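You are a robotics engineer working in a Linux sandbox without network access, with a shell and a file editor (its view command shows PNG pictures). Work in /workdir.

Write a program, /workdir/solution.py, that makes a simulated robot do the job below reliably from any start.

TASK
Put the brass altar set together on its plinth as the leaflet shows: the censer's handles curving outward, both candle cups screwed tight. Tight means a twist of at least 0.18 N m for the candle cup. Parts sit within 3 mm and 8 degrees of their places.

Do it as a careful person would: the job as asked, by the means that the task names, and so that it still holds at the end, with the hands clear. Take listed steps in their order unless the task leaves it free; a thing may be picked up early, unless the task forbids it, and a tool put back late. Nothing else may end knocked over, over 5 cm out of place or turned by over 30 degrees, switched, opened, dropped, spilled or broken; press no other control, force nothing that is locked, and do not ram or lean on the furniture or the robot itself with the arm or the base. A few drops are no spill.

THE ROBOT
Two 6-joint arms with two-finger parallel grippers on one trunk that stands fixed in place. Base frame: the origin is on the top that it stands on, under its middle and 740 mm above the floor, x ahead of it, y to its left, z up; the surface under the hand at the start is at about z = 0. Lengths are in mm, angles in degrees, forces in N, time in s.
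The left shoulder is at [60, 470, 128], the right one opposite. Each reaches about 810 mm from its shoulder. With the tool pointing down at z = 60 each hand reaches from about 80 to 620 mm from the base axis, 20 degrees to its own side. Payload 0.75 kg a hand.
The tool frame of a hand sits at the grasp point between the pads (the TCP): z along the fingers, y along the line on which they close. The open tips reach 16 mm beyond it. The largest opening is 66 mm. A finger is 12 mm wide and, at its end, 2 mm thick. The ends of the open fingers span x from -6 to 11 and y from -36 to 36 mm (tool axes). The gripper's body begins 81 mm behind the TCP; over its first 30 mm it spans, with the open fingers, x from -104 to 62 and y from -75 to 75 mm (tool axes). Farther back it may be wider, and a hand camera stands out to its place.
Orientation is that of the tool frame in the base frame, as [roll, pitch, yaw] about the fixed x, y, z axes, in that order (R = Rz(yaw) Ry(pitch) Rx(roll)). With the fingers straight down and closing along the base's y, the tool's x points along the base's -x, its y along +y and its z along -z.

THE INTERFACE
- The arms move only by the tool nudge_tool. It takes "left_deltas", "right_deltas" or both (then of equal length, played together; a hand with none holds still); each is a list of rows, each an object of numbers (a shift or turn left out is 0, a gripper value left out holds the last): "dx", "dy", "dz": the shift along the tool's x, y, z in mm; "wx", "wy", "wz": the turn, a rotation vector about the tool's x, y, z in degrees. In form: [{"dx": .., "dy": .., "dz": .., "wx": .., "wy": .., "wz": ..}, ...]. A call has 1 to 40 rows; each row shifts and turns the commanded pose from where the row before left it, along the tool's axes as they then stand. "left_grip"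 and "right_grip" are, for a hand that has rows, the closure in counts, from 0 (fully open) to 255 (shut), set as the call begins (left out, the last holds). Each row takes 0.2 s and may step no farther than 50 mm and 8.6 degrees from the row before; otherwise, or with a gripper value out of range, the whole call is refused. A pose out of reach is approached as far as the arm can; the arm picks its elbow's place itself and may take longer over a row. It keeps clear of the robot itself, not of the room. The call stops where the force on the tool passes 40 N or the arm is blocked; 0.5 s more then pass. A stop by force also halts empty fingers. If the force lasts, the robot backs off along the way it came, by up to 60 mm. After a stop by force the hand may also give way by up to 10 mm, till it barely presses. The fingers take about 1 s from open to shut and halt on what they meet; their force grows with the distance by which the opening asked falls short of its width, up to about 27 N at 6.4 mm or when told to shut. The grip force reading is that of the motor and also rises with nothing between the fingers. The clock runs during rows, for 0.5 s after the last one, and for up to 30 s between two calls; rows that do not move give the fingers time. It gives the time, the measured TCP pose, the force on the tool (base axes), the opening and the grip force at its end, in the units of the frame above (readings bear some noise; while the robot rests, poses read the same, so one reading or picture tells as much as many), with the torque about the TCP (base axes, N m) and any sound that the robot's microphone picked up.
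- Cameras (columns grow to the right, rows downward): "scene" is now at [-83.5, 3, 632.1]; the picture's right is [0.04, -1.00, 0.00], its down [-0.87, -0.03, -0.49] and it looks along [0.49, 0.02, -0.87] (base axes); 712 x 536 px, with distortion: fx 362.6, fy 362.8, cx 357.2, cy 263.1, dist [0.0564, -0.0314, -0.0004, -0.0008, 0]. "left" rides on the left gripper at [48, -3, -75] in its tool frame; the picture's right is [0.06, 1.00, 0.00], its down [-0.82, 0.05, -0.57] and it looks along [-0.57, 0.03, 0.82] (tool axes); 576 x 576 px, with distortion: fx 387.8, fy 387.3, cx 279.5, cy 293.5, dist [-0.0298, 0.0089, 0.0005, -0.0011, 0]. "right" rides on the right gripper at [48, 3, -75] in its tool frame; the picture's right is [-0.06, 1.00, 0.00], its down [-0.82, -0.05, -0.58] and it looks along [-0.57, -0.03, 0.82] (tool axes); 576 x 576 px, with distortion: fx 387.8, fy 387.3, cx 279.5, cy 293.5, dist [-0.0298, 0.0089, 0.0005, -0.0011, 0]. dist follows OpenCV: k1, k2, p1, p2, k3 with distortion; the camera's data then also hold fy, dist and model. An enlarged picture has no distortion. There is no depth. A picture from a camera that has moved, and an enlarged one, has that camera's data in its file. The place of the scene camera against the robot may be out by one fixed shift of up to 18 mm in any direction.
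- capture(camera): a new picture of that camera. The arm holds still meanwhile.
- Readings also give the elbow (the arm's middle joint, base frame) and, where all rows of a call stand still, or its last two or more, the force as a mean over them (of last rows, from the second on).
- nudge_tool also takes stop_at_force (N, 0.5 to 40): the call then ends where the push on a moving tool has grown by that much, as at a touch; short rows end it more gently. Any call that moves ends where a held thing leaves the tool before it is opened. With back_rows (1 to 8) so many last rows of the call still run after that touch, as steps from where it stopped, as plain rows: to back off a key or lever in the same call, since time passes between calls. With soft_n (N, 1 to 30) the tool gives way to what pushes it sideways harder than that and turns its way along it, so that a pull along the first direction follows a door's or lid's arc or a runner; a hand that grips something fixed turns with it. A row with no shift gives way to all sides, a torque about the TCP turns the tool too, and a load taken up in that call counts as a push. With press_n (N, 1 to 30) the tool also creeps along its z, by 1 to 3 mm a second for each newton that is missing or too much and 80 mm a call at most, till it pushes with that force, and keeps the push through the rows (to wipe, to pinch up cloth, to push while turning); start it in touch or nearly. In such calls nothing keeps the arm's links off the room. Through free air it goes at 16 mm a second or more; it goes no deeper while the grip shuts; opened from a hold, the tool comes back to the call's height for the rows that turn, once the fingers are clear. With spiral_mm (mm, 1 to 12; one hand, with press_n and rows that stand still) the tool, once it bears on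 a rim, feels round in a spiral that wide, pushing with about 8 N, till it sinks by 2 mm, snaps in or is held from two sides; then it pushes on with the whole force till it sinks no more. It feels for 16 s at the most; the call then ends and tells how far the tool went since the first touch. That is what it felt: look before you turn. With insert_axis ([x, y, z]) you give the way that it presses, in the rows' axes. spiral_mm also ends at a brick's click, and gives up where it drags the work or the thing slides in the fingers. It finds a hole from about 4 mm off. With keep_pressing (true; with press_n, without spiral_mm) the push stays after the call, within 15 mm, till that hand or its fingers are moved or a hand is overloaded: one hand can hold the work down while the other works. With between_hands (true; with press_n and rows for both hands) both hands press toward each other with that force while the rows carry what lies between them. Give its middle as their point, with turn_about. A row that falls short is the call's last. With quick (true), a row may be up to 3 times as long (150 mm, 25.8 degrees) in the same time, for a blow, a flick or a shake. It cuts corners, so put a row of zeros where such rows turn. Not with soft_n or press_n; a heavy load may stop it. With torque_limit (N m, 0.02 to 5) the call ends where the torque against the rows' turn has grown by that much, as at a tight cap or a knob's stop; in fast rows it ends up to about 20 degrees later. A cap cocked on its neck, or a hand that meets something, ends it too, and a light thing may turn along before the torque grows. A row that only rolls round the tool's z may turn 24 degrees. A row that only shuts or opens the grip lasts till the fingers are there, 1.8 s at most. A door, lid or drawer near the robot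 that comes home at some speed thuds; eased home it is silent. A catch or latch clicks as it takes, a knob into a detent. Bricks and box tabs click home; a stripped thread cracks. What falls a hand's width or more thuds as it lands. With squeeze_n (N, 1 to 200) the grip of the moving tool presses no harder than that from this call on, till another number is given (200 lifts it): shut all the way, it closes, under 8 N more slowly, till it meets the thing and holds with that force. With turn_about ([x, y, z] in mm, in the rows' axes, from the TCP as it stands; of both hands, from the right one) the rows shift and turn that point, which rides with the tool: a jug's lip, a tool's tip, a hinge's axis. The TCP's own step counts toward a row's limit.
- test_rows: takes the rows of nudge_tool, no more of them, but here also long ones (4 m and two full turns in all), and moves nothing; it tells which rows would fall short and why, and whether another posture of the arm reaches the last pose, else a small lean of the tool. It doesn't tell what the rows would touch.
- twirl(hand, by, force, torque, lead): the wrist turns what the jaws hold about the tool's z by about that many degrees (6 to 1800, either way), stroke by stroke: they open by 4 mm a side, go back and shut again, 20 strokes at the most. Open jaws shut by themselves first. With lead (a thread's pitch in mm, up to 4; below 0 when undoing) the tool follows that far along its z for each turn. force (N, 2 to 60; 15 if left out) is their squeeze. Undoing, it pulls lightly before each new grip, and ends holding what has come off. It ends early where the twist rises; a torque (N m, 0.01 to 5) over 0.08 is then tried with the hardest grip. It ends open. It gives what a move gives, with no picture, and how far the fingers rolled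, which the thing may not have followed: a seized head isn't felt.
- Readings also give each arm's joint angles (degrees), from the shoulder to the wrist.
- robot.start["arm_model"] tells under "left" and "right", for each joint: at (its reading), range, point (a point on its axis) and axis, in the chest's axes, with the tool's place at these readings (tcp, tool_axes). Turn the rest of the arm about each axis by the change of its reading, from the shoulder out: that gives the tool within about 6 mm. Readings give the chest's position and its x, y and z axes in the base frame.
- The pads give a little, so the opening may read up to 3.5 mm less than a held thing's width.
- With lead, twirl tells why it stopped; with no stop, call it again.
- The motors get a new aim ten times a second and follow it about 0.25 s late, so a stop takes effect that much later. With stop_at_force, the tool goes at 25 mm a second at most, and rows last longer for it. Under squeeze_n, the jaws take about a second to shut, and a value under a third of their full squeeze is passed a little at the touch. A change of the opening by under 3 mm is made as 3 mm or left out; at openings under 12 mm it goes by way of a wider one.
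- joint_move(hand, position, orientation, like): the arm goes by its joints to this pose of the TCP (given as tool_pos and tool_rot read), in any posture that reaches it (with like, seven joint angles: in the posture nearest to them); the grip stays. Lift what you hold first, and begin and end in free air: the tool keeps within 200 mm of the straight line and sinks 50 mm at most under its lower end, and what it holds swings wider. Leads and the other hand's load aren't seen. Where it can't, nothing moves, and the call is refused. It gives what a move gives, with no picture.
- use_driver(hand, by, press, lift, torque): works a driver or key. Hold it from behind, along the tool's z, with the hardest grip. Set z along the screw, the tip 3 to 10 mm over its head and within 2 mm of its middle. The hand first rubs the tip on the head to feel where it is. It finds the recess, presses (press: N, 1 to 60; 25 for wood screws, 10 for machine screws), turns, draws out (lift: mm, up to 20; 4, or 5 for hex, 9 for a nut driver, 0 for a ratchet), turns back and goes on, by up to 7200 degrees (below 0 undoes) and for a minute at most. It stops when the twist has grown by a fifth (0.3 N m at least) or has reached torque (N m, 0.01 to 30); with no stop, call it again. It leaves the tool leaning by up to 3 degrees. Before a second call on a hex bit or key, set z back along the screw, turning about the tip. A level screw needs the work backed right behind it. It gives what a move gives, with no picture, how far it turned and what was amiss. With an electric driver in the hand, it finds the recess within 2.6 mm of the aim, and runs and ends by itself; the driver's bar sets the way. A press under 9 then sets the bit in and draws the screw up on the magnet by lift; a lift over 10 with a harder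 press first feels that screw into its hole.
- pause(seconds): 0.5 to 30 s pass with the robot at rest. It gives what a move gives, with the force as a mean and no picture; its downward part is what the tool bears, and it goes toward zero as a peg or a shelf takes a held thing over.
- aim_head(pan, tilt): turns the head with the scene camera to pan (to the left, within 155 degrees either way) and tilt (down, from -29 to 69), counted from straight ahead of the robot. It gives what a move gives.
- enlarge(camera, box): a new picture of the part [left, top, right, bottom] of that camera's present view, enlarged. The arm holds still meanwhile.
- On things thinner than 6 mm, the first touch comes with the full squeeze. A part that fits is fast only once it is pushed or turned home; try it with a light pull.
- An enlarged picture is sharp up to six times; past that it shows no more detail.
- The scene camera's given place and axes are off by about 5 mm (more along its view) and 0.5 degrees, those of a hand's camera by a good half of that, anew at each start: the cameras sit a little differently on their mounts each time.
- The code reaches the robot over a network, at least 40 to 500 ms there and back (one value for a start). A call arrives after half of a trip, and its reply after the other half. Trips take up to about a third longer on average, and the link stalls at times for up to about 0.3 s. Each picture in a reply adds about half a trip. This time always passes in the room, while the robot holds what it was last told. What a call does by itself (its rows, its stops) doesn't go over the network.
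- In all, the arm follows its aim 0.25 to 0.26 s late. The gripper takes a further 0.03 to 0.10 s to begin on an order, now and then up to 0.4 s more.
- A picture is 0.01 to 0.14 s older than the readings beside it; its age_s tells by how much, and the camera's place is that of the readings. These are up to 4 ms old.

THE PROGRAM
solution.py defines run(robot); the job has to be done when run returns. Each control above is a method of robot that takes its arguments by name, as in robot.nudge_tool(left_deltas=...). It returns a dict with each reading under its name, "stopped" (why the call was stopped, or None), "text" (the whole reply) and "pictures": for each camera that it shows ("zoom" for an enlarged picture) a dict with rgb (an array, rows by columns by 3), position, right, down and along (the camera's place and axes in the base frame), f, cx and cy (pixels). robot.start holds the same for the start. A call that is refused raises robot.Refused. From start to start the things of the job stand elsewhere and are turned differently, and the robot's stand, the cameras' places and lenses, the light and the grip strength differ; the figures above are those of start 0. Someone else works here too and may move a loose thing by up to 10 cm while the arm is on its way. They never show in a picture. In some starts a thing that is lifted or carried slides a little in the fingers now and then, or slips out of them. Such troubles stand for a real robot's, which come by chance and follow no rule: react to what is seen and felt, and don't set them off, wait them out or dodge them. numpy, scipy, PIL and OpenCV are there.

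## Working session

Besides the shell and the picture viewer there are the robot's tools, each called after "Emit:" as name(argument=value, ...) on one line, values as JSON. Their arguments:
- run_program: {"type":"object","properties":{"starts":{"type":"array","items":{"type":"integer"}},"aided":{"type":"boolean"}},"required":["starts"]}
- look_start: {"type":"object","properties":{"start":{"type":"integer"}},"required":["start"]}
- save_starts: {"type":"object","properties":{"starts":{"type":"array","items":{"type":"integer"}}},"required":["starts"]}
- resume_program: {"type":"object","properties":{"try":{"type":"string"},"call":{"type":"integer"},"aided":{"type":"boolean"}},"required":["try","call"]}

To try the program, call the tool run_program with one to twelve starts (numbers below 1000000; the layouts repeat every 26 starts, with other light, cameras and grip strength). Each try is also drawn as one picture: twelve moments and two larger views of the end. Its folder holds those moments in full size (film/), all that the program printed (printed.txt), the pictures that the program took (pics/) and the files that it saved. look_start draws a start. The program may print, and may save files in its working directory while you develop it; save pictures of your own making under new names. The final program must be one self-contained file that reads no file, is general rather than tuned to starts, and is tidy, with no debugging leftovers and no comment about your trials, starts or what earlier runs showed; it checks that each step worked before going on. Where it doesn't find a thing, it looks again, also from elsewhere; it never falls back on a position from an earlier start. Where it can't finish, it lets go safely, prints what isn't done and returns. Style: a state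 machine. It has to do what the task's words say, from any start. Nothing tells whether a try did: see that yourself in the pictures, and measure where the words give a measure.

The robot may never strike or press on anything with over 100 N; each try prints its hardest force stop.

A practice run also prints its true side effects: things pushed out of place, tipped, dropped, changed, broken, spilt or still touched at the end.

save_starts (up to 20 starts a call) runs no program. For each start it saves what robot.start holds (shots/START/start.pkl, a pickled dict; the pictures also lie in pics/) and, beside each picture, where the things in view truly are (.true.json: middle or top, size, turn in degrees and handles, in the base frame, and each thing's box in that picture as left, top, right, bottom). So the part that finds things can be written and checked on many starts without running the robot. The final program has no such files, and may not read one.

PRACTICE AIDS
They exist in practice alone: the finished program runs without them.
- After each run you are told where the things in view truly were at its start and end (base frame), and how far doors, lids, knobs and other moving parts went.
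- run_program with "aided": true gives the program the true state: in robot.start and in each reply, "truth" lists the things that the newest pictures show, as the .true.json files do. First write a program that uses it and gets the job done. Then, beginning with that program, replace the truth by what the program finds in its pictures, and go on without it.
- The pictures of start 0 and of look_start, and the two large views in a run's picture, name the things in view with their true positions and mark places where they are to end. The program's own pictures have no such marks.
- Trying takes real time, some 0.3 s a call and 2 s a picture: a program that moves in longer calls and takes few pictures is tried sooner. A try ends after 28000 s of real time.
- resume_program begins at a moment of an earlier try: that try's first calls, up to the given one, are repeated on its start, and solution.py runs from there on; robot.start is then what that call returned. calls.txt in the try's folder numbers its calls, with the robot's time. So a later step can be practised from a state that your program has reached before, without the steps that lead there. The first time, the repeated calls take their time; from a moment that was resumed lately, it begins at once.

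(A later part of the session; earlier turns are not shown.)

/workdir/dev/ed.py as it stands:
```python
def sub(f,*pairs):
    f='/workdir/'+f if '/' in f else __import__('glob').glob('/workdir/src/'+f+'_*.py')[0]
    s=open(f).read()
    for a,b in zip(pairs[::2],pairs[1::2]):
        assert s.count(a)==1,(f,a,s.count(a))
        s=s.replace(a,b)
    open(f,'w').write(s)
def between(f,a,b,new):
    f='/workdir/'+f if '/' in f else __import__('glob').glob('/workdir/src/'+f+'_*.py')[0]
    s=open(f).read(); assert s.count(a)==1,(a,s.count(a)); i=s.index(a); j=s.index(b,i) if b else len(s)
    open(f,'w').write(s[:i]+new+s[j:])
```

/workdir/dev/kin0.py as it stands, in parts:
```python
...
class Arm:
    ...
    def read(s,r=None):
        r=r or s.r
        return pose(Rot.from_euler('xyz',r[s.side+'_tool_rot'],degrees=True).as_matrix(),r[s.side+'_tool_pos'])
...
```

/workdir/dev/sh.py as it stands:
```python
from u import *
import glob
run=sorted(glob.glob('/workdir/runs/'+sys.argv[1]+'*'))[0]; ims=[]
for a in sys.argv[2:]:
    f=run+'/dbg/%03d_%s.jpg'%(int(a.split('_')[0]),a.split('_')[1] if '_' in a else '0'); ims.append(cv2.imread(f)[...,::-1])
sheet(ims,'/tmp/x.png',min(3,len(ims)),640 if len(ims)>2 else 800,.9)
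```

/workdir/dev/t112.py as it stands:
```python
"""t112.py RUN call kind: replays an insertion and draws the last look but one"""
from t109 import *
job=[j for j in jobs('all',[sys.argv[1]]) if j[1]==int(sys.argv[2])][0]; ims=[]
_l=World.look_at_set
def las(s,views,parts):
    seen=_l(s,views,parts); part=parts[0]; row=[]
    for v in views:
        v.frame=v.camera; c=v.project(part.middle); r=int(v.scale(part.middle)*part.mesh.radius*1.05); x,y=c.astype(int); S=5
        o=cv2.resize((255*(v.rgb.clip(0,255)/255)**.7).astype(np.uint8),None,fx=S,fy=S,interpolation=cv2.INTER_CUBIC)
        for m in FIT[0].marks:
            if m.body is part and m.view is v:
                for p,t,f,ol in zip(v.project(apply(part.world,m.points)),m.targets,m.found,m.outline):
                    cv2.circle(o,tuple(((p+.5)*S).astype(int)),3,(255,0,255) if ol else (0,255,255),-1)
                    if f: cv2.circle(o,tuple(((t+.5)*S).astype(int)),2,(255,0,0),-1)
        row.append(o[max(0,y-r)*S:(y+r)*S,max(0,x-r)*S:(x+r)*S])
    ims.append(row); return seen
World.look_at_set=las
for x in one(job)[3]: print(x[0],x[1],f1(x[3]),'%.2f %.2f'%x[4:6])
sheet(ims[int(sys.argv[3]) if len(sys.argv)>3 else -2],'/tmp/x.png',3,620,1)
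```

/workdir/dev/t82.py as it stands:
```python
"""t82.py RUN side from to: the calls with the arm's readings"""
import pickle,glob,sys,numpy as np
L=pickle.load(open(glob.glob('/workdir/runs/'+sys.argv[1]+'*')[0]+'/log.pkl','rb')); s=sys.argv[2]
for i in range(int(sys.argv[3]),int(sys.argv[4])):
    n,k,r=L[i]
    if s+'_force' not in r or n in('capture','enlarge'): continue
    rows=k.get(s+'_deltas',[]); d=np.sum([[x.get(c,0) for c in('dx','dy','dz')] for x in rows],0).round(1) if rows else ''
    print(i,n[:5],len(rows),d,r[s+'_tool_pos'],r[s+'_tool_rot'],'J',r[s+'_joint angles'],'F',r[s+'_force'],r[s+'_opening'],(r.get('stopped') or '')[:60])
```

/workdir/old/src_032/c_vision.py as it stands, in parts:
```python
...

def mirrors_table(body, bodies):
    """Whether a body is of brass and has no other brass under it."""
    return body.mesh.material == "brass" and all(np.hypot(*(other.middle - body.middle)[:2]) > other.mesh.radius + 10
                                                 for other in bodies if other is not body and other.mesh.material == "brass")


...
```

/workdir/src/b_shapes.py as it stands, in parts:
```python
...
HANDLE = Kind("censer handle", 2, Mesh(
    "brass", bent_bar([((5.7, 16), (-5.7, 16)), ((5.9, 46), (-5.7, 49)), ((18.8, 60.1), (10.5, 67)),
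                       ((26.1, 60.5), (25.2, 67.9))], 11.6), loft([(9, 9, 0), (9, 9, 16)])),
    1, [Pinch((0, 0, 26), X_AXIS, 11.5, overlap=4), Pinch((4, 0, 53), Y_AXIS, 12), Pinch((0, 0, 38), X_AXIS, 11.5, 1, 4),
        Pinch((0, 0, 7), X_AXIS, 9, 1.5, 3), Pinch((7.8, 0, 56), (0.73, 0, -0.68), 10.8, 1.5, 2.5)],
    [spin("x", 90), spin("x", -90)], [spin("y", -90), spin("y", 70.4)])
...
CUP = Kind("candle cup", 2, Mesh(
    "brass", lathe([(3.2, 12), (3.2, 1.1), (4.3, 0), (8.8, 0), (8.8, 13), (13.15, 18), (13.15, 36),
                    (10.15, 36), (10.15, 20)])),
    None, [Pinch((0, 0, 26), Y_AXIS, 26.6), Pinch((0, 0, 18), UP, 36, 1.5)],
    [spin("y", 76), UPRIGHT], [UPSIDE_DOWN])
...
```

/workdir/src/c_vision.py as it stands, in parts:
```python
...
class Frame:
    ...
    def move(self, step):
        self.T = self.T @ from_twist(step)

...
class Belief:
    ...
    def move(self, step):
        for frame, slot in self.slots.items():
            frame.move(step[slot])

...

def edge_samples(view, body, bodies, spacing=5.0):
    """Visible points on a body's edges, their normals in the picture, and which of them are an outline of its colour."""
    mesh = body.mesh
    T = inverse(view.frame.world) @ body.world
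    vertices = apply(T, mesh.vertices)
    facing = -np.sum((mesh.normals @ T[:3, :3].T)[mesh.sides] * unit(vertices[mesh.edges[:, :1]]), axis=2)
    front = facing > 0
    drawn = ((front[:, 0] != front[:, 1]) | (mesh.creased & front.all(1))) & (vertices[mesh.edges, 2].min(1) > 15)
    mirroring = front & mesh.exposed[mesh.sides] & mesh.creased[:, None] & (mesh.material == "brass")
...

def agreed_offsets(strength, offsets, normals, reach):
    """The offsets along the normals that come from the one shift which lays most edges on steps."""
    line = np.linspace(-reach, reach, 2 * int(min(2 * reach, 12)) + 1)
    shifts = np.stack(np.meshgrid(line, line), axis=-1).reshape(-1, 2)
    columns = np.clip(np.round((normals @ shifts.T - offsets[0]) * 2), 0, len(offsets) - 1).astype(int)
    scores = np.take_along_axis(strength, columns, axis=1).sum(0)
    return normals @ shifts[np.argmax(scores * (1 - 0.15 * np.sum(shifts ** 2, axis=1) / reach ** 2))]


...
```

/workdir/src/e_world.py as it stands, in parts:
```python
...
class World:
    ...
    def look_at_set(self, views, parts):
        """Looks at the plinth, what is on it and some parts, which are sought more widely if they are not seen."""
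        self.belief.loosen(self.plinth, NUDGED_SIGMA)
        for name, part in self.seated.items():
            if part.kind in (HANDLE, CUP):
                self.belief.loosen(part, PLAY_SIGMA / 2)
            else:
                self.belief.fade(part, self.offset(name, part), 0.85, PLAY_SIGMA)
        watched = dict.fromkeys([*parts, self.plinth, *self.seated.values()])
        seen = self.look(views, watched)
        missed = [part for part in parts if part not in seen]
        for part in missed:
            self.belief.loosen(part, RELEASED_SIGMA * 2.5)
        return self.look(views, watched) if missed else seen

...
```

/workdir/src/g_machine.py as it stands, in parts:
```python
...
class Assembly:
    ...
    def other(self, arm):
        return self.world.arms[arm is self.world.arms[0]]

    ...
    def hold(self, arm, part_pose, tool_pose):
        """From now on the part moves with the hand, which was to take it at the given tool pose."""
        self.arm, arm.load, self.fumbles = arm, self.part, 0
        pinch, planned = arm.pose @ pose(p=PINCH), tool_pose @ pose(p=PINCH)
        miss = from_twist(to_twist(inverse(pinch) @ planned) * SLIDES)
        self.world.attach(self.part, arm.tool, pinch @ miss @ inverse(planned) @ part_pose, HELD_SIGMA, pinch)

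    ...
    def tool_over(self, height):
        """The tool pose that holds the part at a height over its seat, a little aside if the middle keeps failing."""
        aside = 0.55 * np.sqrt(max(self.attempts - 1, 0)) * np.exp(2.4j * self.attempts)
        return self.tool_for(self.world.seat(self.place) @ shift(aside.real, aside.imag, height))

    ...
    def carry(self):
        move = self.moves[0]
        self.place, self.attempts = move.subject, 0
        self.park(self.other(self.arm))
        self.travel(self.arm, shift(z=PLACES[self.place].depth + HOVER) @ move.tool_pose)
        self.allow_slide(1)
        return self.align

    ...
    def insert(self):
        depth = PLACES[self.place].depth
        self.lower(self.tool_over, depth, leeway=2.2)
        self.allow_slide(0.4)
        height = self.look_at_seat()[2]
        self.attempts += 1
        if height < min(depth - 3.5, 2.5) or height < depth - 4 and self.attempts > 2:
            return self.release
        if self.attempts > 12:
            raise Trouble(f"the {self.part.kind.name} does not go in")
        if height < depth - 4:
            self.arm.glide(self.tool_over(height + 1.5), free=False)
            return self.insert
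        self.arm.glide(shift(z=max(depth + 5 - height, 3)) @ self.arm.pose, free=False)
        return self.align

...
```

View /tmp/x.png

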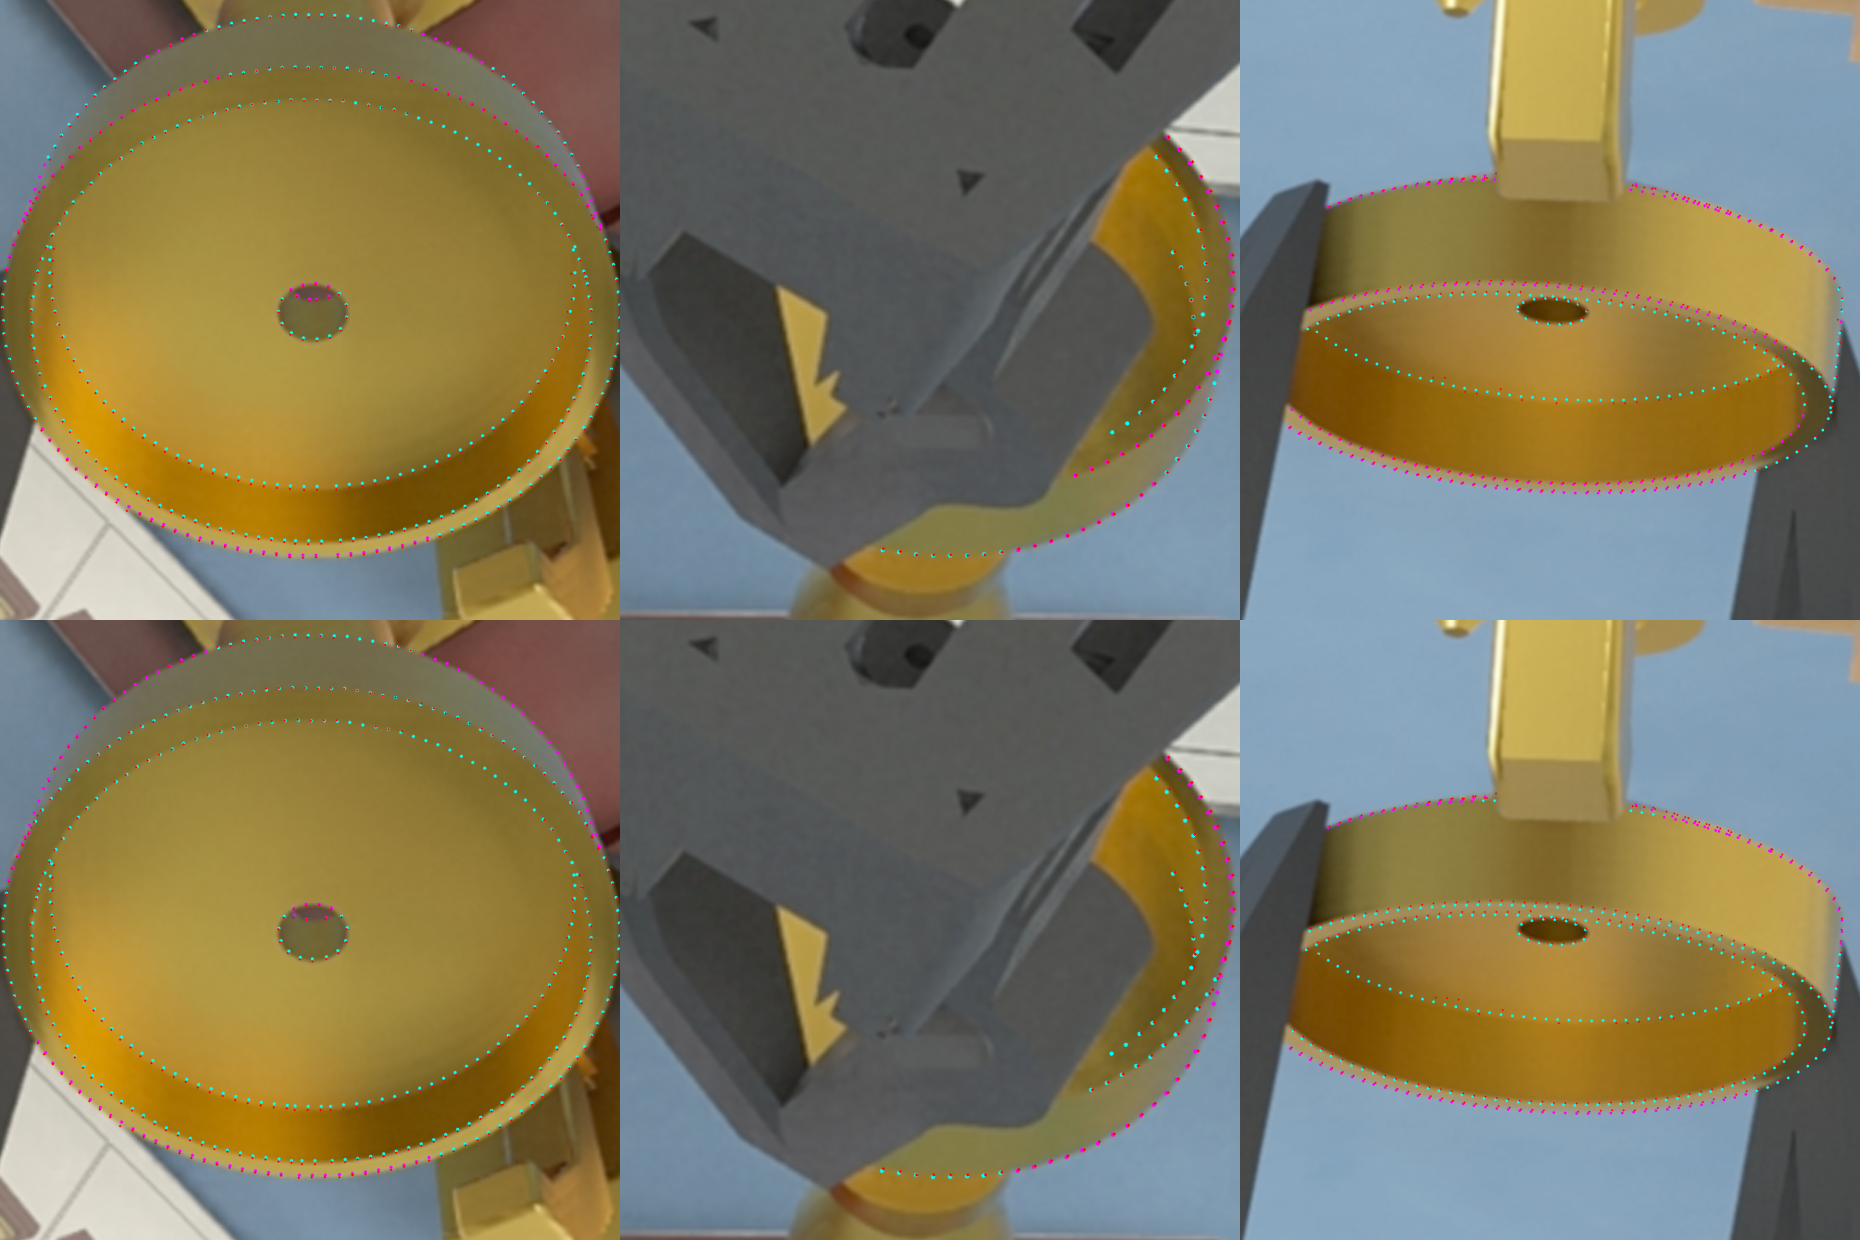

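```bash
cd /workdir/dev && export OMP_NUM_THREADS=1 OPENBLAS_NUM_THREADS=1; rm -rf /tmp/sa /tmp/sb; cp -r ../src /tmp/sa; cp -r ../src /tmp/sb; python - <<'E'
s=open('/tmp/sa/e_world.py').read().replace("if part.kind in (HANDLE, CUP):","if True:"); open('/tmp/sa/e_world.py','w').write(s)
s=open('/tmp/sb/c_vision.py').read(); o=open('/workdir/old/src_032/c_vision.py').read()
i,j=s.index('def edge_samples'),s.index('def agreed_offsets'); s=s[:i]+o[o.index('def mirrors_table'):o.index('def agreed_offsets')]+s[j:]; open('/tmp/sb/c_vision.py','w').write(s)
E
for c in "032_start163 691" "032_start162 618" "029_start137 583" "032_start156 526"; do echo $c; (SRC=/tmp/sa python t112.py $c | tail -2 | sed 's/^/nofade /') > /tmp/a.txt & SRC=/tmp/sb python t112.py $c | tail -2 | sed 's/^/oldmir /'; wait; cat /tmp/a.txt; done
```

```text
032_start163 691
oldmir 103 align [0.9 0.6 26.4 0.3 -0.7 -0.0] 0.87 0.90
oldmir 104 insert [0.2 -0.0 0.4 -0.1 1.2 0.0] 0.82 0.88
nofade 103 align [-0.2 2.4 26.9 -0.4 -1.1 -0.0] 0.90 0.88
nofade 104 insert [-0.9 1.2 0.9 -0.6 0.8 0.0] 0.89 0.88
032_start162 618
oldmir 91 align [-0.3 -1.6 26.5 -0.1 0.1 0.0] 0.92 0.89
oldmir 92 insert [0.6 -0.1 1.4 -0.2 0.5 -0.0] 0.96 0.90
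nofade 91 align [1.2 -2.6 26.7 -0.3 1.3 0.0] 0.92 0.93
nofade 92 insert [2.2 -0.6 1.3 -0.2 1.5 0.0] 0.94 0.88
029_start137 583
oldmir 89 align [-0.1 -1.1 27.3 0.0 -0.2 0.0] 0.83 0.91
oldmir 90 insert [0.3 -0.2 1.5 -0.4 1.4 -0.0] 0.82 0.89
nofade 89 align [-0.9 1.0 27.2 -1.2 -0.6 -0.0] 0.94 0.92
nofade 90 insert [-0.4 0.9 1.3 -1.1 0.8 -0.0] 0.90 0.87
032_start156 526
oldmir 80 align [0.8 -0.7 25.1 -0.2 -0.1 -0.0] 0.82 0.81
oldmir 81 insert [-0.7 -0.0 -0.4 0.3 0.2 0.0] 0.93 0.91
nofade 80 align [0.9 -0.9 24.8 -1.0 0.7 0.0] 0.90 0.85
nofade 81 insert [-0.6 -0.0 -0.3 -0.4 0.6 -0.0] 0.95 0.92
```

```bash
cd /workdir/dev && export OMP_NUM_THREADS=1 OPENBLAS_NUM_THREADS=1; cp /tmp/sb/c_vision.py ../src/c_vision.py; python - <<'E'
from ed import *
between('c','def mirrors_table','def edge_samples','''def mirrors_table(body, bodies):
    """Whether a body is of brass and has no other brass under it; a handle juts out beyond what bears it."""
    others = [other for other in bodies if other is not body and other.mesh.material == "brass"]
    return body.mesh is HANDLE.mesh or body.mesh.material == "brass" and all(
        np.hypot(*(other.middle - body.middle)[:2]) > other.mesh.radius + 10 for other in others)


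''')
E
python t112.py 029_start133 314
```

```text
52 align [-2.1 2.8 27.9 1.2 0.7 0.5] 0.88 0.84
53 align [-1.1 3.6 24.4 2.5 0.5 -0.4] 0.86 0.82
54 insert [-0.6 1.0 1.1 2.3 0.7 -1.2] 0.73 0.75
```

View /tmp/x.png

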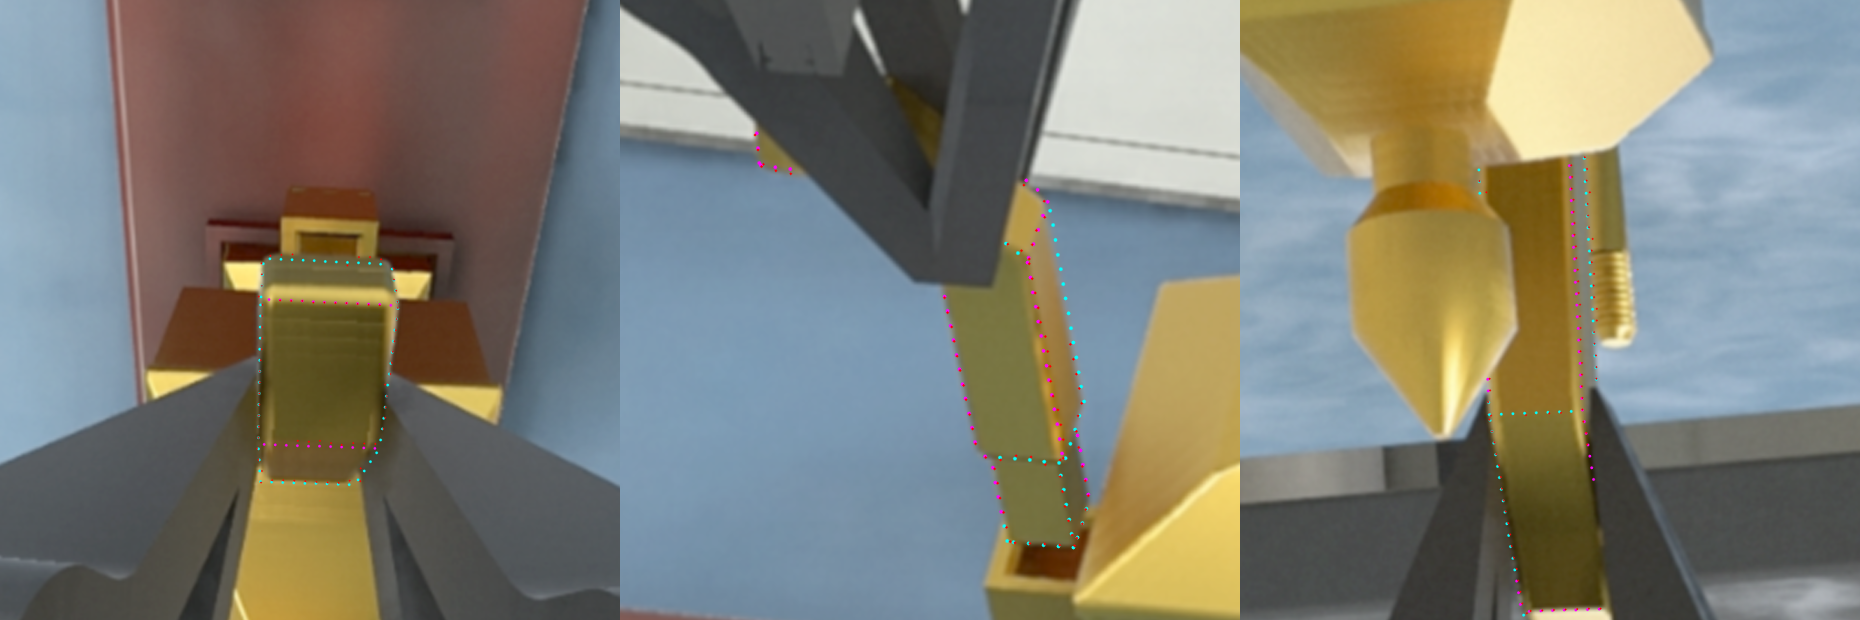

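```bash
cd /workdir && python - <<'E'
import sys; sys.path.insert(0,'dev')
from ed import *
sub('g','self.arm, arm.load, self.fumbles = arm, self.part, 0','self.arm, arm.load, self.fumbles, self.attempts = arm, self.part, 0, 0',
'self.place, self.attempts = move.subject, 0','self.place = move.subject',
'''        if self.attempts > 12:
''','''        if self.attempts > 12:
            self.attempts = 0
''','aside = 0.55 *','aside = 0.75 *')
E
awk '/^\[/{n=substr($1,2)+0} n>=84&&n<=150' runs/032_start164/trace.txt | grep -v "\] choose\|\] decide" | cut -c1-150 | head -50
```

```text
[85 156s 193r] release 
   look 16 s1.9 foot:95/84/93 plinth:100/77/69 
      offset [-0.2 0.1 0.7 0.2 0.3 -0.1]
[90 164s 201r] reach take:r20 seat:r20 first foot
   look 17 s1.2 foot:100/98 
[99 186s 217r] grasp 
      push [-1.6 -0.8 -4.7] miss [-1.5 -1.1 -2.0] F [3.4 1.4 3.7]
      push [0.5 0.8 -0.8] miss [0.3 1.1 0.3] F [-8.7 -4.8 0.5]
      push [-1.0 -1.3 -2.1] miss [-1.5 -0.6 -1.7] F [3.3 3.3 3.9]
      push [0.8 0.5 -0.2] miss [0.8 -0.6 -0.8] F [-5.0 -3.9 2.6]
      push [-1.4 0.4 -1.1] miss [0.2 -0.2 -0.9] F [2.3 0.9 4.3]
      shut 5.3 of 6 force 33.2
   look 18 s0.7 foot:96 
[109 203s 227r] carry seat:r20 first foot
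[112 215s 239r] align 
   look 19 s2.5 plinth:100/92/100 NOT foot
   look 20 s1.2 plinth:100/92/100 NOT foot
Trouble in 'align': the candlestick foot is not where it should be
[115 215s 245r] recover 
   look 21 s2.5  NOT foot
   look 22 s5.8  NOT foot
   look 23 s5.4  NOT foot
   look 24 s0.9  NOT foot
   look 25 s7.1  NOT foot
   look 26 s1.7  NOT foot
   look 27 s6.9  NOT foot
   look 28 s1.9  NOT foot
[117 220s 252r] survey 
   look 29 s1.5 plinth:89 NOT foot
[122 234s 266r] carry seat:r20 first foot
Trouble in 'carry': the right arm has not followed its way
[123 241s 273r] recover 
   look 30 s4.5  NOT foot
   look 31 s2.1  NOT foot
   look 32 s2.4  NOT foot
   look 33 s5.9 foot:83 
[126 244s 278r] survey 
   look 34 s1.1 plinth:89 NOT foot
[130 254s 288r] set_down set :r49 None
   look 35 s2.0 foot:58 
      push [-3.5 5.5 -5.2] miss [-1.8 0.9 -1.6] F [2.3 10.1 -5.1]
      push [1.8 -0.9 -3.9] miss [-1.7 0.9 -0.7] F [-0.8 3.0 5.3]
      push [1.7 -0.9 -3.9] miss [-0.4 -0.0 3.8] F [-4.2 3.5 18.6]
      push [0.4 0.0 -4.0] miss [-0.1 -0.4 4.0] F [-5.1 2.5 19.2]
   look 36 s8.2 foot:100 
[140 276s 308r] reach take:r20 seat:r20 first foot
   look 37 s3.8 foot:97/100 
[145 287s 316r] reach take:r20 seat:r20 first foot
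   look 38 s1.2 foot:99/100 
```

```bash
cd /workdir && python dev/sh.py 032_start164 18_0 19_0 19_1 19_2 29_0 33_0; python dev/t82.py 032_start164 right 105 132 | cut -c1-200
```

```text
105 nudge 2 [4.1 0.9 6.7] [390.6, -184.5, 56.4] [178.5, -20.5, -167.2] J [36.5, 33.5, 0.0, 76.3, 9.4, 88.5, 22.1] F [2.3, 0.9, 4.3] 20.5 
106 nudge 1 [0. 0. 0.] [389.8, -184.8, 54.4] [178.5, -20.5, -167.3] J [36.5, 33.5, 0.0, 76.7, 9.5, 88.2, 22.1] F [7.8, 3.8, 6.8] 5.3 
107 nudge 6 [ 11.4   2.9 -41.1] [388.4, -185.1, 75.3] [178.7, -21.0, -167.3] J [36.6, 32.2, 0.0, 74.9, 9.5, 91.7, 22.8] F [-0.4, -0.4, -9.9] 5.3 
109 nudge 40 [ 54.5 124.6  18.3] [419.3, -18.4, 106.1] [-179.6, -22.3, 88.1] J [46.4, 35.5, 0.0, 63.5, 16.5, 65.2, 133.3] F [3.0, 3.5, 8.1] 5.3 
110 nudge 2 [0. 0. 0.] [419.6, -20.7, 99.3] [-179.3, -21.5, 87.9] J [46.3, 36.0, 0.0, 63.8, 16.2, 65.2, 133.3] F [0.6, -0.8, 4.1] 5.3 
111 joint 0  [418.9, -21.5, 97.7] [-179.1, -21.3, 87.9] J [46.3, 36.0, 0.0, 64.0, 16.2, 65.2, 133.3] F [2.8, 1.8, 5.3] 5.3 
115 nudge 6 [ 20.    0.1 -50.1] [418.1, -22.5, 119.0] [-178.6, -20.7, 87.9] J [46.3, 35.5, 0.0, 60.5, 15.7, 69.8, 134.4] F [-0.6, 0.1, -8.6] 5.3 
117 nudge 40 [   2.  -141.2 -270.8] [299.2, -466.8, 278.0] [179.7, 13.8, -102.9] J [-10.7, -23.1, 0.0, 104.6, 13.9, 98.1, -85.9] F [10.1, -0.7, 2.8] 5.3 
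118 nudge 2 [0. 0. 0.] [298.8, -467.6, 277.8] [179.7, 13.8, -102.7] J [-10.9, -23.2, 0.0, 104.6, 13.9, 98.1, -86.2] F [9.2, -0.4, 1.8] 5.3 
119 joint 0  [298.6, -467.6, 277.7] [179.7, 13.8, -102.8] J [-10.9, -23.2, 0.0, 104.6, 13.9, 98.2, -86.2] F [8.3, 0.6, 1.0] 5.3 
120 aim_h 0  [298.4, -467.6, 277.6] [179.7, 13.8, -102.8] J [-10.9, -23.2, 0.0, 104.7, 13.9, 98.2, -86.2] F [9.0, -0.3, -0.1] 5.3 
122 nudge 28 [-333.6 -414.3  189.5] [428.4, -26.2, 114.8] [-177.8, -20.8, -3.2] J [56.0, 38.2, 0.0, 56.7, -17.4, 72.9, -117.9] F [2.2, -7.2, 13.0] 5.6 
123 joint 0  [428.3, -26.2, 115.0] [-177.9, -20.8, -3.0] J [56.0, 38.2, 0.0, 56.7, -17.4, 72.9, -118.1] F [6.4, 8.2, 1.5] 5.3 
124 nudge 6 [ 14.1  -2.7 -37.2] [427.0, -26.9, 135.9] [-177.9, -20.6, -3.1] J [56.0, 37.7, 0.0, 53.6, -17.0, 76.6, -119.1] F [0.7, 0.3, -10.7] 5.3 
126 nudge 28 [ 267.8  432.2 -131.1] [299.4, -465.3, 277.1] [179.5, 13.8, -102.4] J [-10.3, -23.0, 0.0, 104.6, 13.9, 98.2, -86.0] F [10.3, 0.1, 2.6] 5.3 
127 joint 0  [298.2, -465.2, 277.5] [179.5, 13.8, -102.6] J [-10.4, -23.2, 0.0, 104.7, 13.9, 98.2, -85.8] F [9.7, -0.7, 3.0] 5.3 
128 aim_h 0  [298.0, -465.4, 277.4] [179.5, 13.8, -102.7] J [-10.4, -23.2, 0.0, 104.8, 13.9, 98.2, -85.8] F [7.4, -1.0, 0.0] 5.3 
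130 nudge 32 [-162.3   46.3  140.1] [221.7, -322.0, 104.7] [179.2, -47.6, -61.6] J [71.4, 0.3, 0.0, 128.6, -32.0, 88.7, -34.7] F [-0.5, 0.3, 1.2] 5.3 
131 joint 0  [222.1, -322.1, 104.8] [179.2, -47.7, -61.6] J [71.4, 0.3, 0.0, 128.6, -32.2, 88.7, -34.7] F [0.4, 3.1, 1.1] 5.3 
```

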